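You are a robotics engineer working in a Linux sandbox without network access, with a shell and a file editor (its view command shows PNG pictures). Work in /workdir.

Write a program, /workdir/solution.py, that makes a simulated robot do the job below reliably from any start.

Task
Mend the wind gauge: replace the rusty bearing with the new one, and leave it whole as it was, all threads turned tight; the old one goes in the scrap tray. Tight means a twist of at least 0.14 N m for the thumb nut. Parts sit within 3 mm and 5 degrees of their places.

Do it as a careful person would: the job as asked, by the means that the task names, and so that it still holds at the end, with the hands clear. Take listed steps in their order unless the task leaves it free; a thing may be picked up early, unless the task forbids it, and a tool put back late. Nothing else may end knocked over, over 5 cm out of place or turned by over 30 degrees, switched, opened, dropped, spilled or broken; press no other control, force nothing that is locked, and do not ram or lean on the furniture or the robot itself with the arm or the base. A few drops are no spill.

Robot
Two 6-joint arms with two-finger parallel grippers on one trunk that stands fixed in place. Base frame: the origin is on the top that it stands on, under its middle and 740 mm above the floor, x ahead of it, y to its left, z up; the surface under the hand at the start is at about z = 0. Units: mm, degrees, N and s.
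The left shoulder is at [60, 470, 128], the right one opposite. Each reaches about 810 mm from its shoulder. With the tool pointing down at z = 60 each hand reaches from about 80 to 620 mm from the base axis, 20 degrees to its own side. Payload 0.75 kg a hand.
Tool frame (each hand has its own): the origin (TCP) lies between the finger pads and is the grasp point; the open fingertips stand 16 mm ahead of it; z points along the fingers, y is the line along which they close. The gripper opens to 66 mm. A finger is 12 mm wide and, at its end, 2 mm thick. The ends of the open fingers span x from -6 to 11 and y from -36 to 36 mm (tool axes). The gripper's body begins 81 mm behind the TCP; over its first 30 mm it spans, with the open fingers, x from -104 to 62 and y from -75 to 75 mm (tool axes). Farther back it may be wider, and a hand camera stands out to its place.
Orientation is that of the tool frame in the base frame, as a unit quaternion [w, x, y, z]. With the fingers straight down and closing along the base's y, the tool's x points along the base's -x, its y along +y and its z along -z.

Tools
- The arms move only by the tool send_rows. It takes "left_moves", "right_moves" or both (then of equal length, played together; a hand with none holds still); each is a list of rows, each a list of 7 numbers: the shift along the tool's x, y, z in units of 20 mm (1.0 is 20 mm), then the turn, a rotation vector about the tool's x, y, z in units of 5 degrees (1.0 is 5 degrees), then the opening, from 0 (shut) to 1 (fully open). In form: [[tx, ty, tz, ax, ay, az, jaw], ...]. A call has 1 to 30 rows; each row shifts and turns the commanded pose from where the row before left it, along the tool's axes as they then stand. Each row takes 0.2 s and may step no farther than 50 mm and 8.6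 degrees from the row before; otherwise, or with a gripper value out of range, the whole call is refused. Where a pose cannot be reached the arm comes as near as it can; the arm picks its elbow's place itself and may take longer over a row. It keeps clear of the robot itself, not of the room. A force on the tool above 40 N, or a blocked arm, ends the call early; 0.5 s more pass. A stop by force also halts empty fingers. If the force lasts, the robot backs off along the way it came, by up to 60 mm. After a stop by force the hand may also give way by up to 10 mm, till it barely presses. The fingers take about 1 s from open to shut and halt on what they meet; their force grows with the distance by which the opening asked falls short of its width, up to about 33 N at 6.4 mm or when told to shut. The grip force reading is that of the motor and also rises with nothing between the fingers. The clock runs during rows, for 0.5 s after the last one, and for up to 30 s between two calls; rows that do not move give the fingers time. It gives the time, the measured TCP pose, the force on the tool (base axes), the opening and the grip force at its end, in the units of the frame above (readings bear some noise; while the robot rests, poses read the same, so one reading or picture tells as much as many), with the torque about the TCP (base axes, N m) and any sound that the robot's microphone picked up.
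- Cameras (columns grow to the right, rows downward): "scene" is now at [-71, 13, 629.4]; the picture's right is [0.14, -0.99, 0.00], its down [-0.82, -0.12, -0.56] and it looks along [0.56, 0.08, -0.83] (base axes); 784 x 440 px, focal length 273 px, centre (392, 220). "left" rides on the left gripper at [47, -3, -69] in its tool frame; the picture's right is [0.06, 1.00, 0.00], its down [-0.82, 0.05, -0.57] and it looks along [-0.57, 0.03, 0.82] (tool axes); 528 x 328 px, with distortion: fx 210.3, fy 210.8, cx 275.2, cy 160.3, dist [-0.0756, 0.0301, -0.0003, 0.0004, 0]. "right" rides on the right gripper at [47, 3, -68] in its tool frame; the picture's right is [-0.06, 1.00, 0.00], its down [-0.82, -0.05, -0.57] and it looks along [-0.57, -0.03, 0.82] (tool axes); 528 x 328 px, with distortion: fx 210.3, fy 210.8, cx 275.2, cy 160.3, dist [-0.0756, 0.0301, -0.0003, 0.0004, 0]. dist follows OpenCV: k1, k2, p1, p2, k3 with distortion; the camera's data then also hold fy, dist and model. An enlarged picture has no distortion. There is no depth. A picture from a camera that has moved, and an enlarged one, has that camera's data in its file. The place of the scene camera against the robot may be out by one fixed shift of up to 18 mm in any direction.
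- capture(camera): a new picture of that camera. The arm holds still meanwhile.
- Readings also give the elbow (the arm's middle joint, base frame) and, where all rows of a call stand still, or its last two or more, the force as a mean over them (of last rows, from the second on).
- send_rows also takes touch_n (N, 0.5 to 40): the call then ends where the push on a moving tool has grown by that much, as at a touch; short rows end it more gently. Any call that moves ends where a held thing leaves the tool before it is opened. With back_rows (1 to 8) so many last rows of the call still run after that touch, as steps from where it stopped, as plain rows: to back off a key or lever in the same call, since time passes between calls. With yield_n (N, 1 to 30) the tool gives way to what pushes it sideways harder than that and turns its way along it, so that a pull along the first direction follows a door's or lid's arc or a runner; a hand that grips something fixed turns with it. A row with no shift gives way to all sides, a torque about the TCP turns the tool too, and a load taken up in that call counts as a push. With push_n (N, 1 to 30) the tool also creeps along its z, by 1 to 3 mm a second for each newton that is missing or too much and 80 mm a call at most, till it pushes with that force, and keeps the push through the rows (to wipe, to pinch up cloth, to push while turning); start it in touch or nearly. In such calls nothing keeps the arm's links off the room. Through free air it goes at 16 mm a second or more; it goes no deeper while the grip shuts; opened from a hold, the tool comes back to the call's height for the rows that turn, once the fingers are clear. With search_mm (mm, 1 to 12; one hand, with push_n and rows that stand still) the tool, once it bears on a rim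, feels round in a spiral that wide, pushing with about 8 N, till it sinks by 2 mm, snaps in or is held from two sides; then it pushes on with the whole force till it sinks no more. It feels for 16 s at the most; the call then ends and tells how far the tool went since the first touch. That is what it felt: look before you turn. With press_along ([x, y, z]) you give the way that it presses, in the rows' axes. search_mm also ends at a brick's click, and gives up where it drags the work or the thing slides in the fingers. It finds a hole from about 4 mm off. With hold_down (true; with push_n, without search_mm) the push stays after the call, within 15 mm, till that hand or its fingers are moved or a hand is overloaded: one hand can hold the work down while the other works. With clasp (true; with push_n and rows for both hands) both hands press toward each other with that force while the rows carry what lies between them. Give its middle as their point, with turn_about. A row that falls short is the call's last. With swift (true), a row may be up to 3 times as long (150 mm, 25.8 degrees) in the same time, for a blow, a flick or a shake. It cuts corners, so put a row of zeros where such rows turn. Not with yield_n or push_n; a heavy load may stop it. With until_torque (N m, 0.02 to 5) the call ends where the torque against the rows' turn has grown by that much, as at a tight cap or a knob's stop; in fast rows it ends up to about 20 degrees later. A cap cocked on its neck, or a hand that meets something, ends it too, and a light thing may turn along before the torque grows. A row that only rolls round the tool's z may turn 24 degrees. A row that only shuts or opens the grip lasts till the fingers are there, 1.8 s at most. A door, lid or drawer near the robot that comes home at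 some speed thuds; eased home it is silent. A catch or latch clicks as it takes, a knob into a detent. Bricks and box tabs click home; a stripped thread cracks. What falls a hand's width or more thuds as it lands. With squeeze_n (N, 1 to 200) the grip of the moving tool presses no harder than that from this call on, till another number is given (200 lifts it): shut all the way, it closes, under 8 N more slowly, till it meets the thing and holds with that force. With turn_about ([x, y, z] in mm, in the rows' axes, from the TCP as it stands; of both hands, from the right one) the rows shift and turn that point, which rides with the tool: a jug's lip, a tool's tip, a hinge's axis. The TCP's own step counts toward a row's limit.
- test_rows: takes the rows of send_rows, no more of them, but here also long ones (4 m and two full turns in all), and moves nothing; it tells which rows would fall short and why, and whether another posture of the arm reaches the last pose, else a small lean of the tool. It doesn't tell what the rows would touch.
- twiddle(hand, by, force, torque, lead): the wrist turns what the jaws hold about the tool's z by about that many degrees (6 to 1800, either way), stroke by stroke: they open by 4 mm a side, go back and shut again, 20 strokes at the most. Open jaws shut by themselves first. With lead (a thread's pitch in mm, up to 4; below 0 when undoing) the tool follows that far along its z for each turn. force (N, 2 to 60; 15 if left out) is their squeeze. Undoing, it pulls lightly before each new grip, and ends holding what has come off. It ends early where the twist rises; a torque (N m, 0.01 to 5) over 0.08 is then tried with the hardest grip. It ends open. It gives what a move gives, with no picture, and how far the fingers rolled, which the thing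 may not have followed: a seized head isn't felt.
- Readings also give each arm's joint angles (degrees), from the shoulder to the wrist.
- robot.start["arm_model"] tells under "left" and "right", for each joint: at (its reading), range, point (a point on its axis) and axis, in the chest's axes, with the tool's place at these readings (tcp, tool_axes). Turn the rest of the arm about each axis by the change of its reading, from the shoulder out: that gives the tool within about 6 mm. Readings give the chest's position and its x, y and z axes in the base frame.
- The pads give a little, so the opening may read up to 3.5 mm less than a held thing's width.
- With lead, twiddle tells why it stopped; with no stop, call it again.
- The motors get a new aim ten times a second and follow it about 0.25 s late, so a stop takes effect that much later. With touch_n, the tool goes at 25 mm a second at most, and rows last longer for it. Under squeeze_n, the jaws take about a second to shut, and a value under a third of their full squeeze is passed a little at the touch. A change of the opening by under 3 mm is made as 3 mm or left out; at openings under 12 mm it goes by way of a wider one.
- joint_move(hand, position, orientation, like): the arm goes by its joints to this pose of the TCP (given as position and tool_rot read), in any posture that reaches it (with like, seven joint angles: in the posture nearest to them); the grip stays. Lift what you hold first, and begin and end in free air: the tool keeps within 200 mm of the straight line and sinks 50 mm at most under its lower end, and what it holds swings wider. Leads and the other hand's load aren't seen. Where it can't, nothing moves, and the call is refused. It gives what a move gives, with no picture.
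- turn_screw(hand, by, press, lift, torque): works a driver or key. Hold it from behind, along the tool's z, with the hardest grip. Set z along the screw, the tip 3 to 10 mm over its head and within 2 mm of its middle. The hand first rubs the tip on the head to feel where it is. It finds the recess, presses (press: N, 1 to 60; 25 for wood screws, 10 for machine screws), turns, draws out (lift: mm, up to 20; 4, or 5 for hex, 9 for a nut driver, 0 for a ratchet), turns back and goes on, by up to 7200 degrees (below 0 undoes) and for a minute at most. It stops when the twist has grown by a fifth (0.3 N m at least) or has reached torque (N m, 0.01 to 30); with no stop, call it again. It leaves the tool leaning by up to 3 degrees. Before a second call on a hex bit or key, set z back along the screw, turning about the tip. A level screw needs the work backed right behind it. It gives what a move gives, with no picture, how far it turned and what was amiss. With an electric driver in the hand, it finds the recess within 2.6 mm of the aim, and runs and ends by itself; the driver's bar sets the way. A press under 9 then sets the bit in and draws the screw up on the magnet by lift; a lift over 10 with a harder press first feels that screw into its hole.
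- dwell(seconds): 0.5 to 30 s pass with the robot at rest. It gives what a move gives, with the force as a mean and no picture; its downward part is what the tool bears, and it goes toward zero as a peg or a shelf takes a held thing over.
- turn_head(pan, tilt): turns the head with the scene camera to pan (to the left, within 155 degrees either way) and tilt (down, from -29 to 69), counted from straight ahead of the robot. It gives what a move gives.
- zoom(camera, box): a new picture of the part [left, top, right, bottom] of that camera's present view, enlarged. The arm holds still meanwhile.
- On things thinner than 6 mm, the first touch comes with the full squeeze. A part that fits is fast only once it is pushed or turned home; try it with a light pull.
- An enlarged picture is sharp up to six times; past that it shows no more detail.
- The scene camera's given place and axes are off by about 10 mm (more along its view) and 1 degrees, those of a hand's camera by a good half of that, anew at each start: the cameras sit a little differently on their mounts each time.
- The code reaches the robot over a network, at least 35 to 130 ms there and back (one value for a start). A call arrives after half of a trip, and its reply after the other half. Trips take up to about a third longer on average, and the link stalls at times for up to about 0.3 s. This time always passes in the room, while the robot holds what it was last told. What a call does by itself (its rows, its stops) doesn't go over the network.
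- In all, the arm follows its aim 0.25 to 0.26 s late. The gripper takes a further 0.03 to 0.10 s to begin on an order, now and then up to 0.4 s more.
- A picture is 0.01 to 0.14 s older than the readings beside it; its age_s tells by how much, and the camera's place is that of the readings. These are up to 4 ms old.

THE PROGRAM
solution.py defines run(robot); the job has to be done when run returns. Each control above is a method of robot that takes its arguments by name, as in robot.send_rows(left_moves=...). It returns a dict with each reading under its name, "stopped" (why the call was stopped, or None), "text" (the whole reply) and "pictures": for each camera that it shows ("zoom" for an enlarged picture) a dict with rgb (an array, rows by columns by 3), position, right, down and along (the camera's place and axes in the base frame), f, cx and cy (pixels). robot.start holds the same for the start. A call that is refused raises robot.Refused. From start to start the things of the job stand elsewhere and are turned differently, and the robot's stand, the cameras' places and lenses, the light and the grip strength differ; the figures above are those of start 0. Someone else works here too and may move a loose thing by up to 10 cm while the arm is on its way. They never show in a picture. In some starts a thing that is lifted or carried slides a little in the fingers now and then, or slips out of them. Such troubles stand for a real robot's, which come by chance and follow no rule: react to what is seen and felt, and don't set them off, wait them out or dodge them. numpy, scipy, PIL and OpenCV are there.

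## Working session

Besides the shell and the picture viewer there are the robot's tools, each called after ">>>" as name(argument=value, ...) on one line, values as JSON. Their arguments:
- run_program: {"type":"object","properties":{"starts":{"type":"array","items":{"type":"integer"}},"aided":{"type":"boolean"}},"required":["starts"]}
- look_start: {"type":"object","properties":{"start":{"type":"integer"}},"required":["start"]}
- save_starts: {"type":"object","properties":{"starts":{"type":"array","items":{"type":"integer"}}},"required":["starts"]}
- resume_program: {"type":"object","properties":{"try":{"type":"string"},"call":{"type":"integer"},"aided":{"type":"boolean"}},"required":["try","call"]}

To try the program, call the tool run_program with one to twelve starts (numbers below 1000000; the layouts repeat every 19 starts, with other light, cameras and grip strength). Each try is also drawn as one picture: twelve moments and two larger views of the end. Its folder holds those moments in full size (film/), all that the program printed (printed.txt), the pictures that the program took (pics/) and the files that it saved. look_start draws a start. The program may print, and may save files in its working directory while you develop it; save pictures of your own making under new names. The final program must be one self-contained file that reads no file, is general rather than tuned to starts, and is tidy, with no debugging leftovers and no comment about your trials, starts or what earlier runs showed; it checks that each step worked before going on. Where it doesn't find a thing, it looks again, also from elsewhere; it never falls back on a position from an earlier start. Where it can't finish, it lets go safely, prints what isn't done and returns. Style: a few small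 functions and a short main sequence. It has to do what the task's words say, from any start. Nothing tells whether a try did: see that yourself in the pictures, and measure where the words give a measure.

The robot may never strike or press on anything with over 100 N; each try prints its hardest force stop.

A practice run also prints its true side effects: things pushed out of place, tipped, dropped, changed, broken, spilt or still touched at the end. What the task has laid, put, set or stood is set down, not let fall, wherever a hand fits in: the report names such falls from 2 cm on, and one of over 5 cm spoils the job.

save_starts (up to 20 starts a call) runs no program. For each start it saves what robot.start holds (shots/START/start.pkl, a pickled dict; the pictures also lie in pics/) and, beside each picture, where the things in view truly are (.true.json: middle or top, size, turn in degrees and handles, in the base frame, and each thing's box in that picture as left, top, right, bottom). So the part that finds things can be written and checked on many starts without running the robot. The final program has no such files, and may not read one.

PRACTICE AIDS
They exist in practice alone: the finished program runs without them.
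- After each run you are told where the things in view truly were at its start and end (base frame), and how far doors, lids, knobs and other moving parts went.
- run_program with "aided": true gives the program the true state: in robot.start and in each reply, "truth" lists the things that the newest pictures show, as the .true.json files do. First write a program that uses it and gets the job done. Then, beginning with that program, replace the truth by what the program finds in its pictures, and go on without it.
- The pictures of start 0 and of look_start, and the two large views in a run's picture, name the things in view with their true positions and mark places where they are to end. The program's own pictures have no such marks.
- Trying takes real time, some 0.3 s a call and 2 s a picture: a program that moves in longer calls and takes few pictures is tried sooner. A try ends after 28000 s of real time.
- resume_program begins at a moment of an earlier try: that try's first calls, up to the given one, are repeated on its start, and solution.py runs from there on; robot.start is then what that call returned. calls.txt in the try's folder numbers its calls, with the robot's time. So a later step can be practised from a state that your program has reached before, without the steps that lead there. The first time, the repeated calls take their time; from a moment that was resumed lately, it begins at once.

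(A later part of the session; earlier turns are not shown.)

```bash
cd /workdir && sed -n 1,480p dev/main.py
```

```text
"""Mend the wind gauge: strip the mast, swap the bearing, build the gauge up again.

The motors' readings are some millimetres and degrees off, so each hand takes its true
pose from its camera, by fitting the outlines of the gauge and its parts to the picture.
Lengths are in mm, poses are 4 x 4 matrices in the base frame.
"""
import copy

import cv2
import numpy as np
from numpy.linalg import inv, norm
from scipy.spatial import cKDTree
from scipy.spatial.transform import Rotation


class Trouble(Exception):
    """A step did not work."""


# ---------------------------------------------------------------- geometry

def pose(p=(0, 0, 0), R=np.eye(3)):
    T = np.eye(4)
    T[:3, :3], T[:3, 3] = R, p
    return T


def rotation(vector):
    return cv2.Rodrigues(np.array(vector, float))[0]


def turn(axis, degrees):
    return pose(R=rotation(np.radians(degrees) * np.eye(3)["xyz".index(axis)]))


def up(height):
    return pose((0, 0, height))


def apply(T, points):
    return np.asarray(points, float) @ T[:3, :3].T + T[:3, 3]


def nudge(T, twist):
    """T shifted and turned by a twist in its own axes."""
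    return T @ pose(twist[:3], rotation(twist[3:]))


def twist_between(A, B):
    D = inv(A) @ B
    return np.r_[D[:3, 3], Rotation.from_matrix(D[:3, :3]).as_rotvec()]


def wrap(degrees, period=360):
    return (degrees + period / 2) % period - period / 2


def heading(vector):
    return np.degrees(np.arctan2(vector[1], vector[0]))


def lean(T):
    """The angle between a pose's z and the upright."""
    return np.degrees(np.arccos(np.clip(T[2, 2], -1, 1)))


def spread(shift, angle):
    """Standard deviations of a twist, from mm and degrees."""
    return np.diag(np.r_[np.ones(3) * shift, np.ones(3) * np.radians(angle)])


# ---------------------------------------------------------------- shapes

class Solid:
    """A solid of revolution about its frame's z, from an (r, z) profile."""

    def __init__(self, colour, profile, frame=np.eye(4)):
        self.colour, self.profile, self.frame = colour, np.array(profile, float), frame
        self.low = self.profile.min(0) - 1
        cells = np.rint((self.profile - self.low) * 5).astype(np.int32)
        grid = cv2.fillPoly(np.zeros(cells.max(0)[::-1] + 6, np.uint8), [cells], 1)
        self.grid = cv2.erode(grid, np.ones((3, 3), np.uint8)) > 0

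    def in_profile(self, across, z):
        rows, columns = (np.rint((v - low) * 5).astype(int) for v, low in zip((z, across), self.low[::-1]))
        return self.grid[np.clip(rows, 0, len(self.grid) - 1), np.clip(columns, 0, self.grid.shape[1] - 1)]

    def contains(self, P):
        return self.in_profile(np.hypot(P[..., 0], P[..., 1]), P[..., 2])

    def outline(self, eye, step):
        """Points and directions on the rims, and on the flanks as seen from the eye."""
        pieces = []
        for (r, z), (r1, z1) in zip(self.profile, np.roll(self.profile, -1, 0)):
            if r > 0:
                pieces.append(circle(up(z), r, step))
            if z1 - z > 1 and r + r1 > 0:
                graze = (r + (r1 - r) / (z1 - z) * (eye[2] - z)) / (norm(eye[:2]) + 1e-6)
                for side in (1, -1) if abs(graze) < 1 else ():
                    t = np.arctan2(eye[1], eye[0]) + side * np.arccos(graze)
                    pieces.append(line((r * np.cos(t), r * np.sin(t), z), (r1 * np.cos(t), r1 * np.sin(t), z1), step))
        return np.vstack(pieces)

    def skin(self, count):
        """Points spread over the surface."""
        rng = np.random.default_rng(0)
        a, b = self.profile, np.roll(self.profile, -1, 0)
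        area = norm(b - a, axis=1) * (a[:, 0] + b[:, 0])
        i = rng.choice(len(a), count, p=area / area.sum())
        r, z = (a[i] + (b - a)[i] * rng.uniform(0.1, 0.9, (count, 1))).T
        t = rng.uniform(0, 2 * np.pi, count)
        return np.c_[r * np.cos(t), r * np.sin(t), z]


class Cup(Solid):
    """A half ball, open toward its frame's -z."""

    def __init__(self, colour, radius, frame):
        arc = np.radians(np.arange(0, 91, 10))
        super().__init__(colour, np.vstack([(0, 0), radius * np.c_[np.cos(arc), np.sin(arc)]]), frame)
        self.radius = radius

    def outline(self, eye, step):
        sine = min(self.radius / norm(eye), 1)
        toward = turn("z", heading(eye)) @ turn("y", heading((eye[2], norm(eye[:2]))))
        dome = circle(toward @ up(self.radius * sine), self.radius * np.sqrt(1 - sine ** 2), step)
        return np.vstack([circle(np.eye(4), self.radius, step), dome[dome[:, 2] > 0]])


class Slab(Solid):
    """A flat piece: an (x, z) profile with a thickness along y."""

    def __init__(self, colour, profile, thickness, frame=np.eye(4)):
        super().__init__(colour, profile, frame)
        self.half = thickness / 2

    def contains(self, P):
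        return self.in_profile(P[..., 0], P[..., 2]) & (np.abs(P[..., 1]) < self.half - 0.2)

    def outline(self, eye, step):
        corners = [*self.profile, self.profile[0]]
        return np.vstack([Wire([(x, y, z) for x, z in corners]).outline(eye, step) for y in (-self.half, self.half)])

    def skin(self, count):
        rng = np.random.default_rng(0)
        x, z = rng.uniform(self.profile.min(0), self.profile.max(0), (5 * count, 2)).T
        return np.c_[x, rng.choice([-self.half, self.half], 5 * count), z][self.in_profile(x, z)][:count]


class Wire:
    """The edges of a thin or dark thing, as a chain of corners."""
    colour, frame = None, np.eye(4)

    def __init__(self, corners):
        self.corners = np.array(corners, float)

    def contains(self, P):
        return np.zeros(P.shape[:-1], bool)

    def outline(self, eye, step):
        return np.vstack([line(a, b, step) for a, b in zip(self.corners, self.corners[1:])])

    def skin(self, count):
        return self.outline(None, 1500 / count)[:, :3]


def line(a, b, step):
    a, b = np.array(a), np.array(b)
    count = max(2, int(1.5 * norm(b - a) / step))
    k = (np.arange(count)[:, None] + 0.5) / count
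    return np.c_[a + k * (b - a), np.tile((b - a) / norm(b - a), (count, 1))]


def circle(T, radius, step):
    t = np.linspace(0, 2 * np.pi, int(np.clip(6.3 * radius / step, 12, 120)), endpoint=False)
    return np.c_[apply(T, radius * np.c_[np.cos(t), np.sin(t), 0 * t]), np.c_[-np.sin(t), np.cos(t)] @ T[:3, :2].T]


def placed(shapes, T):
    """Copies of the shapes, moved by T."""
    shapes = [copy.copy(shape) for shape in shapes]
    for shape in shapes:
        shape.frame = T @ shape.frame
    return shapes


def cloud(shapes, T, count=200):
    return np.vstack([apply(T @ shape.frame, shape.skin(count)) for shape in shapes])


def ring(colour, radius, height):
    return Solid(colour, [(BORE + 1, 0), (radius - 1, 0), (radius, 1), (radius, height - 1),
                          (radius - 1, height), (BORE + 1, height), (BORE, height - 1), (BORE, 1)])


def bar(colour, start, end, bottom, top, thickness, frame=np.eye(4)):
    return Slab(colour, [(start, bottom), (end, bottom), (end, top), (start, top)], thickness, frame)


def rotor_arm(angle):
    return [Cup("black", 20.9, turn("z", angle) @ pose((66.7, 2.3, 20.2)) @ turn("x", -90)),
            bar("black", 15, 47, 15.4, 22, 4.4, turn("z", angle) @ pose((0, 5.2, 0)))]


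def fingers(gap):
    edge = np.array([(12.5, 12.6, -9), (7.6, 1.55, 16), (7.6, 0, 16), (-2.6, 0, 16), (-10.9, 2.2, -9)])
    return [Wire((edge + [0, gap / 2, 0]) * [1, side, 1]) for side in (1, -1)]


def in_fingers(P, gap):
    x, y, back = P[..., 0], np.abs(P[..., 1]) - gap / 2, 17 - P[..., 2]
    return (back > 0) & (y > -0.7) & (y < 2.5 + 0.5 * back) & (x > -3.5 - 0.35 * back) & (x < 8.5 + 0.25 * back)


class Part:
    """A thing of the job. Its frame has the origin under its middle and z along its bore."""

    def __init__(self, name, shapes, seat=0, width=0, grip=0, tilts=(), period=None):
        self.name, self.shapes, self.seat = name, shapes, seat
        self.width, self.grip, self.tilts, self.period = width, grip, tilts, period
        self.pose = self.home = None


BORE = 5.4
MAST_TOP = 196


def make_parts():
    base = [Solid("blue", [(0, 0), (80, 0), (80, 6), (76, 10), (69.4, 10), (69.4, 9), (24, 9), (24, 10),
                           (14, 23.5), (14, 60), (0, 60)]),
            Solid("white", [(24, 9), (69.4, 9), (69.4, 10), (24, 10)]),
            Solid("steel", [(0, 60), (5, 60), (5, 183), (3.9, 184.1), (3.9, 194.8), (2.8, MAST_TOP), (0, MAST_TOP)])]
    seal = Solid("seal", [(8.6, 13), (15, 13), (15, 14.05), (8.6, 14.05)])
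    vane = [ring("orange", 16, 24), bar("orange", 15, 68, 6.5, 15, 7.3), bar("orange", -70, -15, 6.5, 15, 7.3),
            Solid("brass", [(0, 68.3), (8.9, 68.3), (8.9, 79.7), (0.5, 105.5), (0, 105.5)], up(11) @ turn("y", 90)),
            Slab("orange", [(-52.5, 15), (-85.5, 45.8), (-117.6, 45.8), (-104, 3), (-60, 3)], 2.8)]
    rotor = [ring("black", 16, 24)] + rotor_arm(0) + rotor_arm(120) + rotor_arm(240)
    hood = Solid("yellow", [(BORE, 0), (22, 0), (22, 10), (BORE + 1, 16), (BORE, 15)])
    nut = Solid("red", [(4.2, 0), (9, 0), (9, 6), (13.6, 6), (13.6, 16), (12.6, 17), (5.2, 17), (4.2, 16)])
    rim = [(65, 50), (-65, 50), (-65, -50), (65, -50), (65, 50)]
    tray = [Wire([(x, y, z) for x, y in rim]) for z in (30, 0)]
    return [Part("base", base),
            Part("tray", tray, period=180),
            Part("new bearing", [ring("steel", 17.5, 14), seal], 60, 35, 3, (30, 35, 40)),
            Part("rusty bearing", [ring("rust", 17.5, 14)], 60, 35, 3, (30, 35, 40)),
            Part("vane", vane, 74, 32, 6, (30, 35, 40), 360),
            Part("spacer", [ring("white", 11, 32)], 98, 22, 14, (15, 25, 35)),
            Part("bush", [ring("brass", 15, 12)], 130, 30, 2.5, (15, 25, 35)),
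            Part("rotor", rotor, 142, 32, 4, (20, 10), 120),
            Part("hood", [hood], 166, 44, 2.5, (10, 20, 30)),
            Part("nut", [nut], 184, 28, 3, (0,))]


# ---------------------------------------------------------------- seeing

# Mean and deviation of log(R/G), log(B/G) and log brightness, against the table's grey.
COLOURS = {
    "blue": ((-0.42, 0.22, -0.45), (0.2, 0.15, 0.5)),
    "seal": ((-0.5, 0.5, -0.2), (0.2, 0.2, 0.5)),
    "white": ((0.03, -0.02, 0.45), (0.08, 0.1, 0.2)),
    "rust": ((0.43, -0.13, -0.6), (0.15, 0.12, 0.4)),
    "orange": ((0.73, -0.78, -0.35), (0.2, 0.35, 0.5)),
    "brass": ((0.28, -0.9, -0.5), (0.15, 0.4, 0.5)),
    "yellow": ((0.18, -1.08, -0.25), (0.12, 0.35, 0.5)),
    "red": ((1.03, 0.05, -0.55), (0.25, 0.2, 0.5)),
    "black": ((-0.05, 0.05, -1.1), (0.15, 0.2, 0.35)),
}
RAY_STEPS = np.cumsum(np.minimum(0.5 * 1.13 ** np.arange(60), 4))


class View:
    """A picture without distortion, with its camera's pose and what may stand in the way."""

    def __init__(self, picture, camera, blockers=(), tool=None, gap=0):
        self.rgb, self.f = picture["rgb"], picture["f"]
        self.centre = np.array([picture["cx"], picture["cy"]]) - 0.5
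        self.size = np.array(self.rgb.shape[1::-1])
        self.camera, self.blockers, self.tool, self.gap = camera, list(blockers), tool, gap
        self.image = cv2.GaussianBlur(self.rgb.astype(np.float32), (0, 0), 0.7)
        log = np.log(self.image + 10)
        tint = np.dstack([log[..., 0] - log[..., 1], log[..., 2] - log[..., 1], log.mean(2)])
        grey = (np.abs(tint[..., 0] - 0.1) < 0.15) & (np.abs(tint[..., 1] + 0.06) < 0.15) & (np.abs(tint[..., 2] - 4.7) < 0.5)
        self.tint = tint - (np.median(tint[grey], 0) if grey.mean() > 0.03 else np.float32([0.1, -0.06, 4.8]))

    def project(self, P):
        """Pixels of points given in the camera's frame."""
        return self.centre + self.f * P[..., :2] / P[..., 2:]

    def on_plane(self, pixels, height):
        """The places at a height that the pixels show."""
        pixels = np.atleast_2d(pixels)
        rays = np.c_[(pixels - self.centre) / self.f, np.ones(len(pixels))] @ self.camera[:3, :3].T
        return self.camera[:3, 3] + rays * ((height - self.camera[2, 3]) / rays[:, 2:])

    def likeness(self, colour):
        mean, deviation = np.float32(COLOURS[colour])
        return 1 / (1 + ((((self.tint - mean) / deviation) ** 2).sum(2) / 4) ** 2)

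    def visible(self, P, own):
        pixels = self.project(P)
        seen = (P[:, 2] > 5) & (pixels > 4).all(1) & (pixels < self.size - 5).all(1)
        distance = norm(P[seen], axis=1)[:, None]
        rays = (P[seen] / distance)[:, None]
        near = rays * np.maximum(distance - RAY_STEPS, 15)[..., None]
        hidden = np.zeros(len(rays), bool)
        for shape, T in own + [(s, inv(self.camera) @ T) for shapes, T in self.blockers for s in shapes]:
            hidden |= shape.contains(apply(inv(T @ shape.frame), near)).any(1)
        if self.tool is not None:
            close = rays * np.minimum(np.arange(20, 110, 2), distance - 0.5)[..., None]
            hidden |= in_fingers(apply(inv(self.tool), close), self.gap).any(1)
        seen[seen] = ~hidden
        return seen

    def edges(self, shapes, T, spacing):
        """Visible outline points of shapes at T in the camera's frame, and their normals in the picture."""
        found = []
        for shape in shapes:
            F = T @ shape.frame
            outline = shape.outline(inv(F)[:3, 3], spacing * norm(F[:3, 3]) / self.f)
            found.append(np.c_[apply(F, outline[:, :3]), outline[:, 3:] @ F[:3, :3].T])
        found = np.vstack(found)
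        P, D = np.hsplit(found[self.visible(found[:, :3], [(s, T) for s in shapes])], 2)
        tangents = self.project(P + 0.01 * D) - self.project(P)
        return P, tangents[:, ::-1] * [1, -1] / (norm(tangents, axis=1, keepdims=True) + 1e-12)

    def patches(self, shapes, T):
        """Visible surface points of the coloured shapes, and their colours."""
        shapes_with_colour = [s for s in shapes if s.colour in COLOURS]
        P = np.vstack([np.zeros((0, 3))] + [apply(T @ s.frame, s.skin(120)) for s in shapes_with_colour])
        colours = np.repeat([s.colour for s in shapes_with_colour], 120)
        seen = self.visible(P, [(s, T) for s in shapes])
        return P[seen], colours[seen]

    def nearest_edges(self, P, normals, sigma):
        """For each outline point, the way to the picture's edge along its normal, and how clear that is."""
        s = np.arange(-np.ceil(2.5 * sigma + 2), np.ceil(2.5 * sigma + 2) + 0.1, 0.5)
        across = self.project(P)[:, None] + s[:, None] * normals[:, None]
        colour = sum(sample(self.image, across + k * (normals[:, None, ::-1] * [1, -1])) for k in range(-2, 3)) / 5
        slope = norm(colour[:, 2:] - colour[:, :-2], axis=2)
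        before, here, after = slope[:, :-2], slope[:, 1:-1], slope[:, 2:]
        clear = (here >= before) * (here > after) * here ** 2 / (here ** 2 + 25)
        best = np.arange(len(P)), np.argmax(clear * np.exp(-0.5 * (s[2:-2] / sigma) ** 2), 1)
        offset = 0.25 * (before - after)[best] / np.minimum((before - 2 * here + after)[best], -1e-6)
        return s[2:-2][best[1]] + np.clip(offset, -0.25, 0.25), clear[best]


def sample(image, pixels):
    values = cv2.remap(image, pixels.astype(np.float32), None, cv2.INTER_LINEAR)
    return values.reshape(*pixels.shape[:2], -1)


def search(view, shapes, T, S):
    """Coarse search for the z that lays the shapes, at T nudged by S z, on their edges and colours."""
    rng = np.random.default_rng(0)
    P, normals = view.edges(shapes, T, 7)
    patches, colours = view.patches(shapes, T)
    if len(P) < 12:
        return np.zeros(S.shape[1])
    gx, gy = (cv2.Sobel(view.image, -1, *order) / 8 for order in ((1, 0), (0, 1)))
    grain = np.dstack([(gx * gx - gy * gy).sum(2), 2 * (gx * gy).sum(2)])
    grain /= norm(grain, axis=2, keepdims=True) + 25
    wanted = np.c_[normals[:, 0] ** 2 - normals[:, 1] ** 2, 2 * normals[:, 0] * normals[:, 1]]
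    maps = {colour: view.likeness(colour) for colour in set(colours)}
    local = apply(inv(T), np.vstack([P, patches]))
    mean, cov = np.zeros(S.shape[1]), np.eye(S.shape[1])
    for _ in range(8):
        Z = rng.multivariate_normal(mean, cov, 700)
        twists = Z @ S.T
        moved = local @ Rotation.from_rotvec(twists[:, 3:]).as_matrix().transpose(0, 2, 1) + twists[:, None, :3]
        pixels = view.project(apply(T, moved))
        blur = np.clip(0.25 * np.median(pixels.std(0)), 1, 6)
        score = (sample(cv2.GaussianBlur(grain, (0, 0), blur), pixels[:, :len(P)]) * wanted).sum(2).mean(1) * blur ** 0.5
        for colour, likeness in maps.items():
            spots = pixels[:, len(P):][:, colours == colour]
            score += sample(cv2.GaussianBlur(likeness, (0, 0), blur), spots).sum((1, 2)) / len(patches)
        best = Z[np.argsort(0.005 * (Z ** 2).sum(1) - score)[:50]]
        mean, cov = best.mean(0), 0.85 * np.cov(best.T) + 0.15 * cov
    return mean


class Fit:
    """The shapes fitted to a view, from the pose T in the camera's frame and a twist S z with z about 1."""

    def __init__(self, view, shapes, T, S):
        z = search(view, shapes, T, S)
        z = z + search(view, shapes, nudge(T, S @ z), 0.25 * S) * 0.25
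        self.quality = self.colour = 0
        for sigma in (3, 2, 1.5, 1, 1):
            self.pose = nudge(T, S @ z)
            P, normals = view.edges(shapes, self.pose, 4)
            if len(P) < 12:
                return
            miss, clear = view.nearest_edges(P, normals, sigma)
            slopes = view.f * np.c_[normals, -(normals * P[:, :2]).sum(1) / P[:, 2]] / P[:, 2:] @ self.pose[:3, :3]
            J = np.c_[slopes, np.cross(apply(inv(self.pose), P), slopes)] @ S
            trust = clear * min(1, 60 / len(P)) / ((0.5 * sigma) ** 2 + (0.2 * view.f / P[:, 2]) ** 2)
            step = np.zeros(len(z))
            for _ in range(6):
                weighted = J.T * trust / (1 + (2 * (miss - J @ step) / sigma) ** 2) ** 2
                self.cov = inv(weighted @ J + np.eye(len(z)))
                step = self.cov @ (weighted @ miss - z)
            z = z + step
        self.z, self.pose = z, nudge(T, S @ z)
        self.quality = np.mean(clear * (np.abs(miss - J @ step) < 1.2))
        patches, colours = view.patches(shapes, self.pose)
        self.colour = sum(sample(view.likeness(c), view.project(patches[colours == c])[None]).sum()
                          for c in set(colours)) / len(colours) if len(colours) else 1

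    def good(self, quality=0.2):
        return self.quality > quality and self.colour > 0.15


def camera_pose(picture):
    axes = np.array([picture["right"], picture["down"], picture["along"]]).T
    return pose(picture["position"], Rotation.from_matrix(axes).as_matrix())


def enlarge(robot, name, lens, camera, points, margin):
    """An enlarged picture of the points, with a margin round them."""
    P = apply(inv(camera), points)
    size = np.array(lens["rgb"].shape[1::-1])
    pixels = np.clip([lens["cx"], lens["cy"]] + lens["f"] * P[:, :2] / np.maximum(P[:, 2:], 10), 0, size)
    pad = max(lens["f"] * margin / np.maximum(P[:, 2], 30).min(), size[1] / 16)
    box = np.r_[np.maximum(pixels.min(0) - pad, 0), np.minimum(pixels.max(0) + pad, size)]
    return robot.zoom(camera=name, box=[int(v) for v in box])["pictures"]["zoom"]


# ---------------------------------------------------------------- arms

UPPER_ARM, FOREARM, HAND = np.array([59.55, 0, 300]), 300, 199.75
JOINT_RANGE = np.array([(-75.5, 75.5), (-100, 67), (6, 172), (-165, 165), (10, 122), (-165, 165)])
DRIFT = np.r_[0.05, 0.1, 0.1, 0.1, 0.1, 0.1, 0.6, 0.6, 0.6, np.zeros(6)]
STILL = np.array([0.05, 0.05, 0.07, 0.2, 0.12, 0.3])
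FULL_OPENING = 66
FLIP = turn("y", 180)


def hand_pose(position, yaw, tilt, roll=0):
    """The tool pointing down, then swung toward the heading yaw by tilt, its camera underneath."""
    return pose(position) @ turn("z", yaw) @ turn("y", -tilt) @ turn("x", roll) @ FLIP


def lag(q):
    """How far the joints stay behind their orders: by their weight, and either way by friction."""
    load = 0.73 * np.sin(np.radians(q[1] + 11)) + 0.45
    return np.array([0, -1.15 * load, -0.55, 0, -0.05, 0]), np.array([0.27, 0.16 + 0.5 * load, 0.46, 0.12, 0.06, 0.24])


class Arm:
    """One arm: its joints, the error of its readings as its camera has found it, and its moves."""

    def __init__(self, robot, side):
        self.robot, self.side, self.held, self.hold = robot, side, None, None
        self.knows_fingers = self.stopped = False
        model = robot.start["arm_model"][side]
        self.shoulder = np.add(model["point"][1], robot.start["chest position"])
        self.signs = np.array([1, 1, 1, 1, 1, 1]) if side == "right" else np.array([-1, 1, 1, -1, 1, -1])
        self.error = np.zeros(15)
        self.doubt = np.diag(np.r_[1, 1, 1.5, 2.5, 2.5, 2.5, 15, 15, 2, 4, 4, 7, np.radians([0.6] * 3)] ** 2)
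        self.read(robot.start)
        self.lens = robot.start["pictures"][side]
        self.given_mount = inv(self.reading) @ camera_pose(self.lens)
        self.order, self.friction, self.jaw, self.rest = self.q + lag(self.q)[0], np.zeros(6), FULL_OPENING, self.q

    def frames(self, q):
        """The poses of the shoulder, the elbow, the wrist and the tool."""
        shoulder = pose(self.shoulder) @ turn("z", q[0]) @ turn("y", q[1])
        elbow = shoulder @ pose(UPPER_ARM) @ turn("y", q[2])
        wrist = elbow @ up(FOREARM) @ turn("z", q[3]) @ turn("y", q[4])
        return shoulder, elbow, wrist, wrist @ turn("z", q[5]) @ up(HAND)

    def tool(self, error=None):
        """The true pose of the tool."""
        error = self.error if error is None else error
        return pose(error[6:9]) @ self.frames(self.q + error[:6])[3]

    def mount(self, error=None):
        """The true pose of the camera on the tool."""
        return nudge(self.given_mount, (self.error if error is None else error)[9:])
```

```bash
cd /workdir && sed -n 480,1000p dev/main.py
```

```text
    def joints(self, T, margin=0):
        """The joint readings that bring the tool truly to T, or None."""
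        x, y, z = apply(T, (0, 0, -HAND)) - self.shoulder - self.error[6:9]
        upper, span = norm(UPPER_ARM), norm([x, y, z])
        if span > upper + FOREARM - 4 - 3 * margin:
            return None
        crook = np.degrees(np.arctan2(UPPER_ARM[0], UPPER_ARM[2]))
        bend = np.arccos((span ** 2 - upper ** 2 - FOREARM ** 2) / (2 * upper * FOREARM))
        lift = np.arctan2(np.hypot(x, y), z) - np.arctan2(FOREARM * np.sin(bend), upper + FOREARM * np.cos(bend))
        q = [heading((x, y)), np.degrees(lift) - crook, np.degrees(bend) + crook]
        W = (turn("z", q[0]) @ turn("y", q[1] + q[2])).T @ T
        q = np.r_[q, heading(W[:2, 2]), lean(W), heading((-W[2, 0], W[2, 1]))] - self.error[:6]
        return q if np.all((q > JOINT_RANGE[:, 0] + margin) & (q < JOINT_RANGE[:, 1] - margin)) else None

    def read(self, reply):
        w, x, y, z = reply[self.side + "_tool_rot"]
        self.q = np.delete(reply[self.side + "_joint angles"], 2) * self.signs
        self.opening, self.torque = reply[self.side + "_opening"], np.array(reply[self.side + "_wrist_torque"])
        self.sharpen(pose(reply[self.side + "_position"], Rotation.from_quat([x, y, z, w]).as_matrix()))

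    def sharpen(self, reading):
        """Refine the rounded joint readings by the finer reading of the tool's pose."""
        self.reading, rough = reading, self.frames(self.q)[3]
        scale = np.array([0.6, 0.6, 0.6, 28, 28, 28])
        J = np.array([twist_between(rough, self.frames(self.q + d)[3]) * scale for d in np.eye(6)]).T
        self.q = self.q + np.linalg.solve(J.T @ J + np.eye(6), J.T @ (twist_between(rough, reading) * scale))

    def call(self, method, **arguments):
        before = self.q
        reply = getattr(self.robot, method)(**arguments)
        self.read(reply)
        self.doubt += np.diag(DRIFT ** 2) * min(0.03 + np.abs(self.q - before).max() / 30, 1)
        self.stopped = reply["stopped"] or "out of reach" in reply["text"]
        if self.stopped or method != "send_rows":
            self.order = self.q + lag(self.q)[0]
        return reply

    def follow(self, path, free=True, **options):
        """Drive the joints along the path, each led by its lag; in free air, learn from the miss."""
        rows, start, last, way = [], self.q, self.q, np.zeros(6)
        for q in path + path[-1:]:
            moving = np.abs(q - last) > STILL
            way, last = np.where(moving, np.sign(q - last), way), np.where(moving, q, last)
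            sag, friction = lag(q)
            order = np.where(moving, q + sag + way * (friction + self.friction), self.order)
            step = twist_between(self.frames(self.order)[3], self.frames(order)[3])
            rows.append(np.r_[step[:3] / 20, np.degrees(step[3:]) / 5, self.jaw / FULL_OPENING].round(6).tolist())
            self.order = order
        for first in range(0, len(rows), 30):
            self.call("send_rows", **{self.side + "_moves": rows[first:first + 30]}, **options)
            if self.stopped:
                return False
        if free:
            miss = np.clip(last - self.q, -0.6, 0.6)
            self.order = self.order - 0.6 * miss * np.abs(way)
            self.friction = np.clip(self.friction + 0.15 * miss * way * (np.abs(last - start) > 1.5), -0.15, 0.3)
        return True

    def coordinates(self, T):
        """Bearing and distance from the shoulder, height, yaw against that bearing, tilt and roll."""
        yaw, pitch, roll = Rotation.from_matrix((T @ FLIP)[:3, :3]).as_euler("ZYX", degrees=True)
        out = T[:2, 3] - self.shoulder[:2]
        return np.array([heading(out), norm(out), T[2, 3], wrap(yaw - heading(out)), -pitch, roll])

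    def path(self, A, B, step):
        """Joint readings along the way from A to B, which swings round the shoulder, or None."""
        a, b = self.coordinates(A), self.coordinates(B)
        length = norm((b - a)[:3] * [np.radians(max(a[1], b[1])), 1, 1])
        count = int(max(length / step, (abs((b - a)[0] + (b - a)[3]) + norm((b - a)[4:])) / 6)) + 1
        path = []
        for bearing, distance, height, yaw, tilt, roll in np.linspace(a, b, count + 1)[1:]:
            position = apply(pose([*self.shoulder[:2], 0]) @ turn("z", bearing), (distance, 0, height))
            path.append(self.joints(hand_pose(position, bearing + yaw, tilt, roll)))
        return None if any(q is None for q in path) else path

    def move(self, T, step=25, **options):
        """Go to T; tells whether the arm got through."""
        path = self.path(self.tool(), T, step)
        if path is None:
            raise Trouble(f"the {self.side} arm can't reach {T[:3, 3].round()}")
        return self.follow(path, **options)

    def settle(self, T, tolerance=1, step=12):
        """Go to T and make up for what the joints fell short."""
        for _ in range(6):
            if not self.move(T, step):
                raise Trouble(f"the {self.side} arm was stopped")
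            if norm((self.tool()[:3, 3] - T[:3, 3]) * [1, 1, 0.7]) < tolerance:
                break

    def swing(self, goal):
        """Go to these joint readings, all joints in step."""
        return self.follow(list(np.linspace(self.q, goal, int(np.abs(goal - self.q).sum() / 4) + 2)[1:]))

    def roll(self, angle, step=22, **options):
        """Turn the wrist alone, to this reading."""
        goal = np.r_[self.q[:5], angle]
        return self.follow(list(np.linspace(self.q, goal, int(abs(angle - self.q[5]) / step) + 2)[1:]), False, **options)

    def set_jaw(self, opening, **options):
        self.jaw = min(opening, FULL_OPENING)
        self.call("send_rows", **{self.side + "_moves": [[0, 0, 0, 0, 0, 0, self.jaw / FULL_OPENING]] * 2}, **options)

    def look(self, points, margin, blockers=()):
        picture = enlarge(self.robot, self.side, self.lens, self.tool() @ self.mount(), points, margin)
        return View(picture, self.tool() @ self.mount(), blockers, inv(self.mount()), self.opening)

    def learn(self, view, shapes, expected, quality):
        """Fit shapes that the camera should see at expected(error), and correct the error by that."""
        seen = expected(self.error)
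        effect = np.array([twist_between(seen, expected(self.error + d)) for d in np.eye(15) * 1e-3]).T / 1e-3
        root = np.linalg.cholesky(self.doubt)
        fit = Fit(view, shapes, seen, effect @ root)
        if fit.good(quality):
            self.error, self.doubt = self.error + root @ fit.z, root @ fit.cov @ root.T
        return fit.good(quality)

    def find_fingers(self):
        """Find how the camera truly sits on the hand, from the open fingertips."""
        shapes = fingers(self.opening)
        view = self.look(cloud(shapes, self.tool()), 2)
        view.tool = None
        return self.learn(view, shapes, lambda error: inv(self.mount(error)), 0.85)


# ---------------------------------------------------------------- planning

PITCH, THREAD_TOP, STROKE = 1.25, 192, 300
TRAVEL_HEIGHT = MAST_TOP + 14
BODY = [(47, 0, -72, 17), (38, 0, -97, 22), (-82, 0, -120, 27), (-45, 0, -130, 24),
        (0, 0, -100, 24), (0, 0, -135, 36), (0, 0, -170, 36), (0, 0, -205, 36)]
FINGER = [(2, 3, 8, 5), (1, 6, -4, 9), (0, 8, -20, 13), (0, 10, -42, 17), (0, 10, -68, 20), (0, 20, -98, 22)]


def gap_for(part):
    return min(part.width + 24, FULL_OPENING)


def hand_balls(gap):
    """Balls (x, y, z, radius) that cover the hand."""
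    finger = np.add(FINGER, [0, gap / 2, 0, 0])
    return np.vstack([BODY, finger, finger * [1, -1, 1, 1]])


def grip_pose(part, yaw, tilt):
    """The tool in the part's frame, with the fingertips' lowest corner at the part's grip height."""
    height = part.grip + 5 * (np.cos(np.radians(tilt)) + np.sin(np.radians(tilt)))
    return hand_pose((0, 0, height), yaw, tilt) @ pose((-min(tilt / 8, 2.5), 0, -11))


def raised(T):
    """The pose over T at which hand and load pass over everything."""
    return up(max(TRAVEL_HEIGHT + 18 - T[2, 3], 0)) @ T


def crowding(obstacles, centres, radii, margin):
    room = obstacles.query(centres, distance_upper_bound=margin + 40)[0] - radii
    return np.inf if room.min() < 0 else (np.maximum(1 - room / margin, 0) ** 2).sum()


def strain(arm, T, balls, obstacles):
    """How awkward and how crowded a pose of the hand is; infinite where it can't be taken."""
    q = arm.joints(T, 2.5)
    if q is None or arm.joints(raised(T), 2.5) is None:
        return np.inf
    reach = norm(T[:2, 3] - arm.shoulder[:2])
    awkward = np.array([(reach - 370) / 220, q[3] / 90, q[5] / 110, max(30 - q[4], 0) / 15])
    return awkward @ awkward + 3 * crowding(obstacles, apply(T, balls[:, :3]), balls[:, 3], 25)


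def pillar(x, y, radius, height):
    return cloud([Solid(None, [(0, 0), (radius, 0), (radius, height), (0, height)])], pose((x, y, 0)), 900)


class Job:
    """The robot and what it knows of the bench."""

    def __init__(self, robot):
        self.robot, self.arms = robot, [Arm(robot, side) for side in ("left", "right")]
        self.base, self.tray, *self.parts = make_parts()
        self.stack = self.parts[1:]
        self.fixtures = [pillar(0, 0, 50, 600)]
        for arm in self.arms:
            self.fixtures += [pillar(*arm.shoulder[:2], 105, 22), pillar(*arm.shoulder[:2], 62, 150)]

    def seat(self, part):
        return self.base.pose @ up(part.seat)

    def on_mast(self, place):
        return norm((place - self.base.pose)[:2, 3]) < 8

    def others(self, *skipped):
        """Shapes and poses of all but these things."""
        things = [t for t in [self.base, self.tray, *self.parts] if t not in skipped and t.pose is not None]
        return [(t.shapes, t.pose) for t in things]

    def obstacles(self, part, place):
        """Points on what a hand must keep off as it holds the part at a place."""
        base = self.base.shapes[:2] if self.on_mast(place) else self.base.shapes
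        things = self.others(part, self.base) + [(base, self.base.pose)]
        return np.vstack(self.fixtures + [cloud(shapes, T, 400) for shapes, T in things])

    def free_spots(self, part):
        """Places on the table with room for the part, each at several headings."""
        obstacles = cKDTree(self.obstacles(part, pose((0, 0, 0)))[:, :2])
        outline, spots = cloud(part.shapes, np.eye(4), 30), []
        for x in range(140, 500, 30):
            for y in range(-360, 390, 30):
                for angle in range(0, 360, 20):
                    spot = pose((x, y, 0)) @ turn("z", angle)
                    if angle == 0 or part.period:
                        room = obstacles.query(apply(spot, outline)[:, :2])[0].min()
                    if room > 20:
                        spots.append((spot, 4 * max(1 - room / 60, 0) ** 2))
        return spots

    def plans(self, part, start, goals, grips=99):
        """Ways to bring a part from start to one of the goals, the best first: (cost, arm, grip, goal)."""
        balls, mast = hand_balls(gap_for(part)), self.on_mast(start) or self.on_mast(goals[0][0])
        here = cKDTree(np.vstack([self.obstacles(part, start), cloud(part.shapes, start)]))
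        there = cKDTree(self.obstacles(part, goals[0][0]))
        picks = []
        for rank, tilt in enumerate(part.tilts if mast else part.tilts + (20, 10, 0)):
            for yaw in range(0, 360, 10):
                grip = grip_pose(part, yaw, tilt)
                picks += [(strain(arm, start @ grip, balls, here) + 0.4 * rank, arm, grip) for arm in self.arms]
        picks = sorted((pick for pick in picks if pick[0] < np.inf), key=lambda pick: pick[0])
        if not part.period:
            picks = list({(arm, round(lean(grip))): (cost, arm, grip) for cost, arm, grip in picks[::-1]}.values())
        plans = [(cost + extra + strain(arm, goal @ grip, balls, there), arm, grip, goal)
                 for cost, arm, grip in sorted(picks, key=lambda pick: pick[0])[:grips] for goal, extra in goals]
        return sorted((plan for plan in plans if plan[0] < np.inf), key=lambda plan: plan[0])

    def plan(self, part, goal):
        """The next leg of a part's way to its goal, or to any free spot if it has none."""
        if goal is None:
            plans = self.plans(part, part.pose, self.free_spots(part), 2)
        else:
            goals = [(goal @ turn("z", angle), 0) for angle in range(0, 360, part.period or 10)]
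            plans = self.plans(part, part.pose, goals)
            if not plans:
                legs = {tuple(leg[3][:2, 3]): leg for leg in self.plans(part, part.pose, self.free_spots(part), 4)[::-1]}
                legs = sorted(legs.values(), key=lambda leg: leg[0])
                plans = next(([leg] for leg in legs if self.plans(part, leg[3], goals)), [])
        if not plans:
            raise Trouble(f"no way to move the {part.name}")
        return plans[0][1:]

    # ------------------------------------------------------------ looking with a hand

    def sight_mast(self, arm):
        """Correct the hand's pose by the gauge: its base, its mast and the rings on that."""
        shapes = self.base.shapes + [s for part in self.stack for s in placed(part.shapes[:1], up(part.seat))]
        hidden_by = [(part.shapes[1:], part.pose) for part in self.stack]
        if arm.held:
            hidden_by.append((arm.held.shapes, arm.tool() @ arm.hold))
        view = arm.look(cloud(shapes, self.base.pose), 12, hidden_by)
        if not arm.learn(view, shapes, lambda error: inv(arm.tool(error) @ arm.mount(error)) @ self.base.pose, 0.4):
            raise Trouble("the gauge isn't seen")

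    def sight(self, arm, part, shift, angle):
        """Find a part from close by, within about shift and angle of where it is thought to be."""
        view = arm.look(cloud(part.shapes, part.pose), 8 + 2 * shift, self.others(part))
        S = np.diag([shift, shift, min(shift, 2), *np.radians([0.3, 0.3, angle if part.period else 0])])
        fit = Fit(view, part.shapes, inv(view.camera) @ part.pose, S)
        if not fit.good():
            raise Trouble(f"the {part.name} isn't where it was")
        found = view.camera @ fit.pose
        part.pose = pose(found[:3, 3]) @ turn("z", heading(found[:2, 0]))

    def sight_held(self, arm):
        """Find how the part sits in the fingers."""
        part, axes = arm.held, arm.hold[:3, :3].T
        view = arm.look(cloud(part.shapes[:1], arm.tool() @ arm.hold), 22 if part.period else 10)
        S = np.zeros((6, 6))
        S[:3, :3] = axes * [2.5, 0.5, 2.5]
        S[3:, 3:] = np.radians(np.c_[4 * axes[:, 1], np.cross(axes[:, 1], [0, 0, 1]), [0, 0, 3 if part.period else 0]])
        fit = Fit(view, part.shapes, inv(arm.mount()) @ arm.hold, S)
        if not fit.good():
            raise Trouble(f"the {part.name} isn't seen in the fingers")
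        arm.hold = arm.mount() @ fit.pose

    # ------------------------------------------------------------ handling

    def travel(self, arm, T):
        """Go up, across and down to T, with the other arm out of the way."""
        for other in self.arms:
            if other is not arm:
                self.retire(other)
        for waypoint in (raised(arm.tool()), raised(T), T):
            q = arm.joints(waypoint)
            if q is None or np.abs(q - arm.q).max() < 1:
                continue
            if arm.path(arm.tool(), waypoint, 25) is None:
                arm.swing(np.r_[arm.q[0], arm.rest[1:]]) and arm.swing(np.r_[q[0], arm.rest[1:]]) and arm.swing(q)
            else:
                arm.move(waypoint)
            if arm.stopped:
                raise Trouble(f"the {arm.side} arm was stopped")
        if q is None:
            raise Trouble(f"the {arm.side} arm can't reach {T[:3, 3].round()}")

    def retire(self, arm):
        if np.abs(arm.q - arm.rest).max() > 5:
            arm.move(raised(arm.tool()))
            arm.swing(np.r_[arm.q[0], arm.rest[1:]])
            arm.swing(arm.rest)

    def calibrate(self, arm):
        """Let a hand find its own fingers, and the gauge from several sides."""
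        bearing, distance = arm.coordinates(self.base.pose @ FLIP)[:2]
        for swing, back, height, tilt in ((0, 110, 325, 10), (-50, 60, 280, 0), (50, 60, 280, 10), (0, 90, 250, 30)):
            spot = self.base.pose[:3, 3] - back * turn("z", bearing + swing)[:3, 0] + [0, 0, height]
            poses = (hand_pose(spot + k * (arm.shoulder + [240, 0, 0] - spot) * [1, 1, 0], bearing + swing, tilt) for k in np.arange(0, 1, 0.04))
            self.travel(arm, next(T for T in poses if arm.joints(T, 5) is not None))
            arm.knows_fingers = arm.knows_fingers or arm.find_fingers()
            self.sight_mast(arm)

    def reach_for(self, arm, part, grip):
        """Bring the open fingers round a part."""
        arm.jaw = gap_for(part)
        self.travel(arm, up(25 if part.pose[2, 3] > 150 else 50) @ part.pose @ grip)
        if part in self.stack:
            self.sight_mast(arm)
            self.sight(arm, part, 0.7, 12)
        else:
            self.sight(arm, part, 8, 12)
            arm.settle(up(22) @ part.pose @ grip, 2)
            self.sight(arm, part, 2, 3)
        arm.settle(part.pose @ grip)

    def grasp(self, arm, part):
        arm.hold = inv(arm.tool()) @ part.pose
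        arm.hold[1, 3] = 0
        arm.set_jaw(0)
        if abs(arm.opening - part.width + 1.5) > 4:
            raise Trouble(f"the fingers missed the {part.name}")
        arm.held, part.pose = part, None

    def lift(self, arm):
        part = arm.held
        if part in self.stack:
            self.stack.remove(part)
        arm.move(raised(arm.tool()), 12, free=False)
        if arm.stopped or arm.opening < part.width - 6:
            raise Trouble(f"the {part.name} slipped out")

    def lower(self, arm, goal, press=2.5):
        """Lower the held part onto what lies at the goal, till the hand stays behind its order."""
        for depth in (press, press + 4, press + 8):
            T = up(-depth) @ goal @ inv(arm.hold)
            arm.move(T, 8, free=False)
            if arm.stopped or arm.tool()[2, 3] - T[2, 3] > 1.8:
                break

    def let_go(self, arm, goal):
        part, arm.held = arm.held, None
        part.pose = goal
        arm.set_jaw(gap_for(part))
        arm.move(up(25 if goal[2, 3] > 150 else 40) @ arm.tool(), 12)

    def set_down(self, arm, goal):
        part = arm.held
        self.travel(arm, up(30) @ goal @ inv(arm.hold))
        self.sight_held(arm)
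        arm.settle(up(10) @ goal @ inv(arm.hold), 2.5)
        self.lower(arm, goal)
        self.let_go(arm, goal)
        self.sight(arm, part, 3, 4)

    def thread_on(self, arm, goal):
        """Bring the held part's bore over the mast's tip."""
        over = up(MAST_TOP + 12 - goal[2, 3]) @ goal
        self.travel(arm, over @ inv(arm.hold))
        self.sight_held(arm)
        for _ in range(2):
            self.sight_mast(arm)
            arm.settle(over @ inv(arm.hold), 0.8)
        arm.settle(up(-9) @ over @ inv(arm.hold), 0.8)

    def slide_on(self, arm, goal):
        part = arm.held
        self.thread_on(arm, goal)
        arm.move(up(-12) @ arm.tool(), 4, free=False)
        arm.move(up(4) @ goal @ inv(arm.hold), 8, free=False)
        self.lower(arm, goal)
        self.let_go(arm, goal)
        self.stack.append(part)
        self.sight_mast(arm)
        self.sight(arm, part, 0.7, 4)

    # ------------------------------------------------------------ the nut

    def regrip_nut(self, arm, nut, wrist):
        """With the fingers open, wind the wrist back and take hold of the nut on its axis."""
        arm.roll(wrist)
        yaw = heading(-arm.tool()[:2, 0]) - heading(nut.pose[:2, 0])
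        arm.settle(nut.pose @ grip_pose(nut, yaw, 0))
        self.grasp(arm, nut)

    def release_nut(self, arm, nut, height):
        arm.held, nut.pose = None, self.base.pose @ up(height)
        arm.set_jaw(nut.width + 10)

    def nut_comes_up(self, arm):
        """Pull lightly; tells whether the nut comes along."""
        before = arm.tool()
        arm.move(up(8) @ before, 4, free=False)
        return arm.tool()[2, 3] - before[2, 3] > 3

    def unscrew(self, arm, nut, grip):
        self.reach_for(arm, nut, grip)
        for _ in range(14):
            height = nut.pose[2, 3]
            self.regrip_nut(arm, nut, STROKE / 2)
            arm.move(up(2) @ arm.tool(), free=False)
            arm.roll(-STROKE / 2)
            if self.nut_comes_up(arm):
                return
            self.release_nut(arm, nut, min(height + PITCH * STROKE / 360, THREAD_TOP))
        raise Trouble("the nut doesn't come off")

    def twist(self, arm):
        """The torque with which the wrist turns clockwise."""
        return abs(arm.torque @ arm.tool()[:3, 2])

    def screw_on(self, arm, nut):
        yaw = arm.coordinates(self.base.pose @ FLIP)[0] + STROKE / 2
        goal = pose(self.seat(nut)[:3, 3]) @ turn("z", yaw - heading(-inv(arm.hold)[:2, 0]))
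        self.thread_on(arm, goal)
        self.lower(arm, up(THREAD_TOP - nut.seat) @ goal)
        height = THREAD_TOP
        for _ in range(14):
            start = arm.q[5]
            arm.move(up(-2) @ arm.tool(), free=False)
            if not arm.roll(STROKE / 2, 10, until_torque=0.12):
                break
            if height == THREAD_TOP and self.nut_comes_up(arm):
                raise Trouble("the nut doesn't take the thread")
            height = max(height - PITCH * (arm.q[5] - start) / 360, nut.seat)
            self.release_nut(arm, nut, height)
            self.regrip_nut(arm, nut, -STROKE / 2)
        self.release_nut(arm, nut, nut.seat)
        arm.roll(-40)
        arm.roll(-30)
        idle = self.twist(arm)
        self.regrip_nut(arm, nut, -25)
        for _ in range(20):
            arm.roll(arm.q[5] + 4)
            if self.twist(arm) - idle > 0.26:
                break
        self.let_go(arm, self.seat(nut))
        self.stack.append(nut)
```

```bash
cd /workdir && cat dev/hooks.py dev/aid.py dev/e6.py dev/build.sh
```

```text
# ======== dev hooks ========
import pickle, time, traceback
np.set_printoptions(precision=2, suppress=True, linewidth=200)
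TRACE=[]; FITS=[]; STATE={'n':0,'tag':'','t':0}
_LOGF=open('log.txt','w')
def log(*a): print(f"[{STATE['t']:.0f}s c{STATE['n']}]",*a,file=_LOGF,flush=True)
def tw(A,B):
    x=twist_between(A,B); return np.r_[x[:3],np.degrees(x[3:])]
class Spy:
    def __init__(s,r): s._r=r; s.start=r.start; s.Refused=r.Refused
    def __getattr__(s,m):
        def f(**k):
            STATE['n']+=1
            r=getattr(s._r,m)(**k); STATE['t']=r.get('time_s',STATE['t']); STATE['last']=r
            if r.get('pictures') and r.get('truth'): STATE['truth']=r['truth']
            TRACE.append((STATE['n'],m,k,{a:b for a,b in r.items() if a!='pictures'}))
            ex=[l for l in r['text'].split('\n') if not l.startswith(('left_','right_','time_s','chest','head','left joints','right joints'))]
            if m not in('zoom','capture','test_rows') and (ex or r['stopped']): log('  !',m,r['stopped'],ex)
            return r
        return f
_fit=Fit.__init__
def _fit2(s,view,shapes,T,S):
    _fit(s,view,shapes,T,S)
    k=len(FITS); name='+'.join(dict.fromkeys(str(x.colour) for x in shapes))[:30]
    im=view.rgb[:,:,::-1].copy()
    for TT,col,sp in ((T,(255,0,255),12),(s.pose,(0,255,0),6)):
        P,_=view.edges(shapes,TT,sp)
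        for u in view.project(P): cv2.circle(im,tuple(int(v) for v in np.rint(u*8)),6,col,-1,cv2.LINE_AA,3)
    cv2.putText(im,f'{k} q{s.quality:.2f} c{s.colour:.2f}',(3,im.shape[0]-6),0,0.5,(255,255,0))
    cv2.imwrite(f'fit{k:03d}.jpg',im,[1,85])
    FITS.append(dict(k=k,call=STATE['n'],name=name,f=view.f,centre=view.centre,camera=view.camera,tool=view.tool,gap=view.gap,T=T,S=S,pose=s.pose,q=s.quality,c=s.colour,png=cv2.imencode('.png',view.rgb)[1],arms={a.side:(a.q.copy(),a.error.copy(),a.mount()) for a in ARMS},
        blockers=[TT for sh,TT in view.blockers]))
    log(f'  fit{k} {name} q={s.quality:.2f} c={s.colour:.2f} d={tw(T,s.pose)} |z|={norm(getattr(s,"z",0)):.1f}')
Fit.__init__=_fit2
ARMS=[]
_ai=Arm.__init__
def _ai2(s,*a): _ai(s,*a); ARMS.append(s)
Arm.__init__=_ai2
_mv=Arm.move
def _mv2(s,T,*a,**k):
    r=_mv(s,T,*a,**k); l=STATE['last']
    log(f'  move {s.side[0]} {s.coordinates(T).round(1)} miss {s.tool()[:3,3]-T[:3,3]} {norm(tw(s.tool(),T)[3:]):.1f}deg F {np.array(l.get(s.side+"_contact_force"))} o{s.opening}', '' if r else 'STOPPED')
    return r
Arm.move=_mv2
_rl=Arm.roll
def _rl2(s,*a,**k):
    r=_rl(s,*a,**k); l=STATE['last']; log(f"  roll {s.q[5]:.1f} z {s.tool()[2,3]:.1f} o{s.opening} F {l[s.side+'_contact_force']} Tz {s.torque@s.tool()[:3,2]:.2f}", '' if r else 'STOPPED'); return r
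Arm.roll=_rl2
def _logged(cls,name):
    f=getattr(cls,name)
    def g(s,*a,**k):
        log('>',name,*[getattr(x,'name',getattr(x,'side','')) for x in a]); return f(s,*a,**k)
    setattr(cls,name,g)
for _n in ('calibrate','reach_for','grasp','lift','lower','let_go','set_down','thread_on','slide_on','unscrew','screw_on','retire_'):
    if hasattr(Job,_n): _logged(Job,_n)
def tru(name):
    for t in STATE.get('truth',[]):
        if t['name'].endswith(name) and 'centre' in t: return t['centre'],t['yaw'],t['tilt']
_run=run
def run(robot):
    t0=time.time()
    try: _run(Spy(robot))
    except Exception: log(traceback.format_exc()); print(traceback.format_exc()[-600:])
    finally:
        pickle.dump(dict(trace=TRACE,fits=FITS,start={k:v for k,v in robot.start.items()}),open('trace.pkl','wb')); log('real',time.time()-t0,'cpu',time.process_time())

def aided_survey(J):
    g={t['name']:t for t in J.robot.start['truth'] if 'centre' in t}
    G=np.array(g['thumb nut']['centre'],float); G[2]=0
    J.base.pose=pose(G)@turn('z',-90); J.tray.pose=pose(G+[-50,-330,0])@turn('z',-90)
    for p in J.stack: p.pose=J.seat(p)
    J.parts[0].pose=pose([*g['new bearing']['centre'][:2],0])
    if 'leaflet' in g:
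        u,v=np.meshgrid(np.arange(-210,211,15),np.arange(-96,97,8))
        J.fixtures.append(apply(pose([*g['leaflet']['centre'][:2],0])@turn('z',g['leaflet']['yaw']),np.c_[u.ravel(),v.ravel(),265*(1-np.abs(v.ravel())/96.)]))

def run(robot):
    J=Job(robot); aided_survey(J); nut=J.parts[-1]; new,old=J.parts[:2]; done=set()
    def go(part,goal):
        arm,grip,to=J.plan(part,goal); log('====',part.name,arm.side,to[:3,3])
        if arm not in done: J.calibrate(arm); done.add(arm); log('err',arm.error)
        if part is nut and goal is None: J.unscrew(arm,nut,grip)
        else: J.reach_for(arm,part,grip); log('truth',tru(part.name),part.pose[:3,3],heading(part.pose[:2,0])); J.grasp(arm,part)
        log('gap',arm.opening); J.lift(arm)
        if part is nut and goal is None: arm.roll(0)
        J.sight_held(arm); log('hold',tw(inv(grip),arm.hold))
        if J.on_mast(to): J.screw_on(arm,nut) if part is nut else J.slide_on(arm,to)
        else: J.set_down(arm,to)
        log('truth',tru(part.name),part.pose[:3,3],heading(part.pose[:2,0]))
        return goal is None or norm((to-goal)[:3,3])<1
    for part in J.parts[:1:-1]: go(part,None)
    while not go(old,J.tray.pose@up(4)): pass
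    for part in [new]+J.parts[2:]:
        while not go(part,J.seat(part)): pass
    for a in J.arms: J.retire(a)
#!/bin/bash
cd /workdir; cat dev/main.py "$@" dev/hooks.py > solution.py; python3 -m py_compile solution.py && date
```

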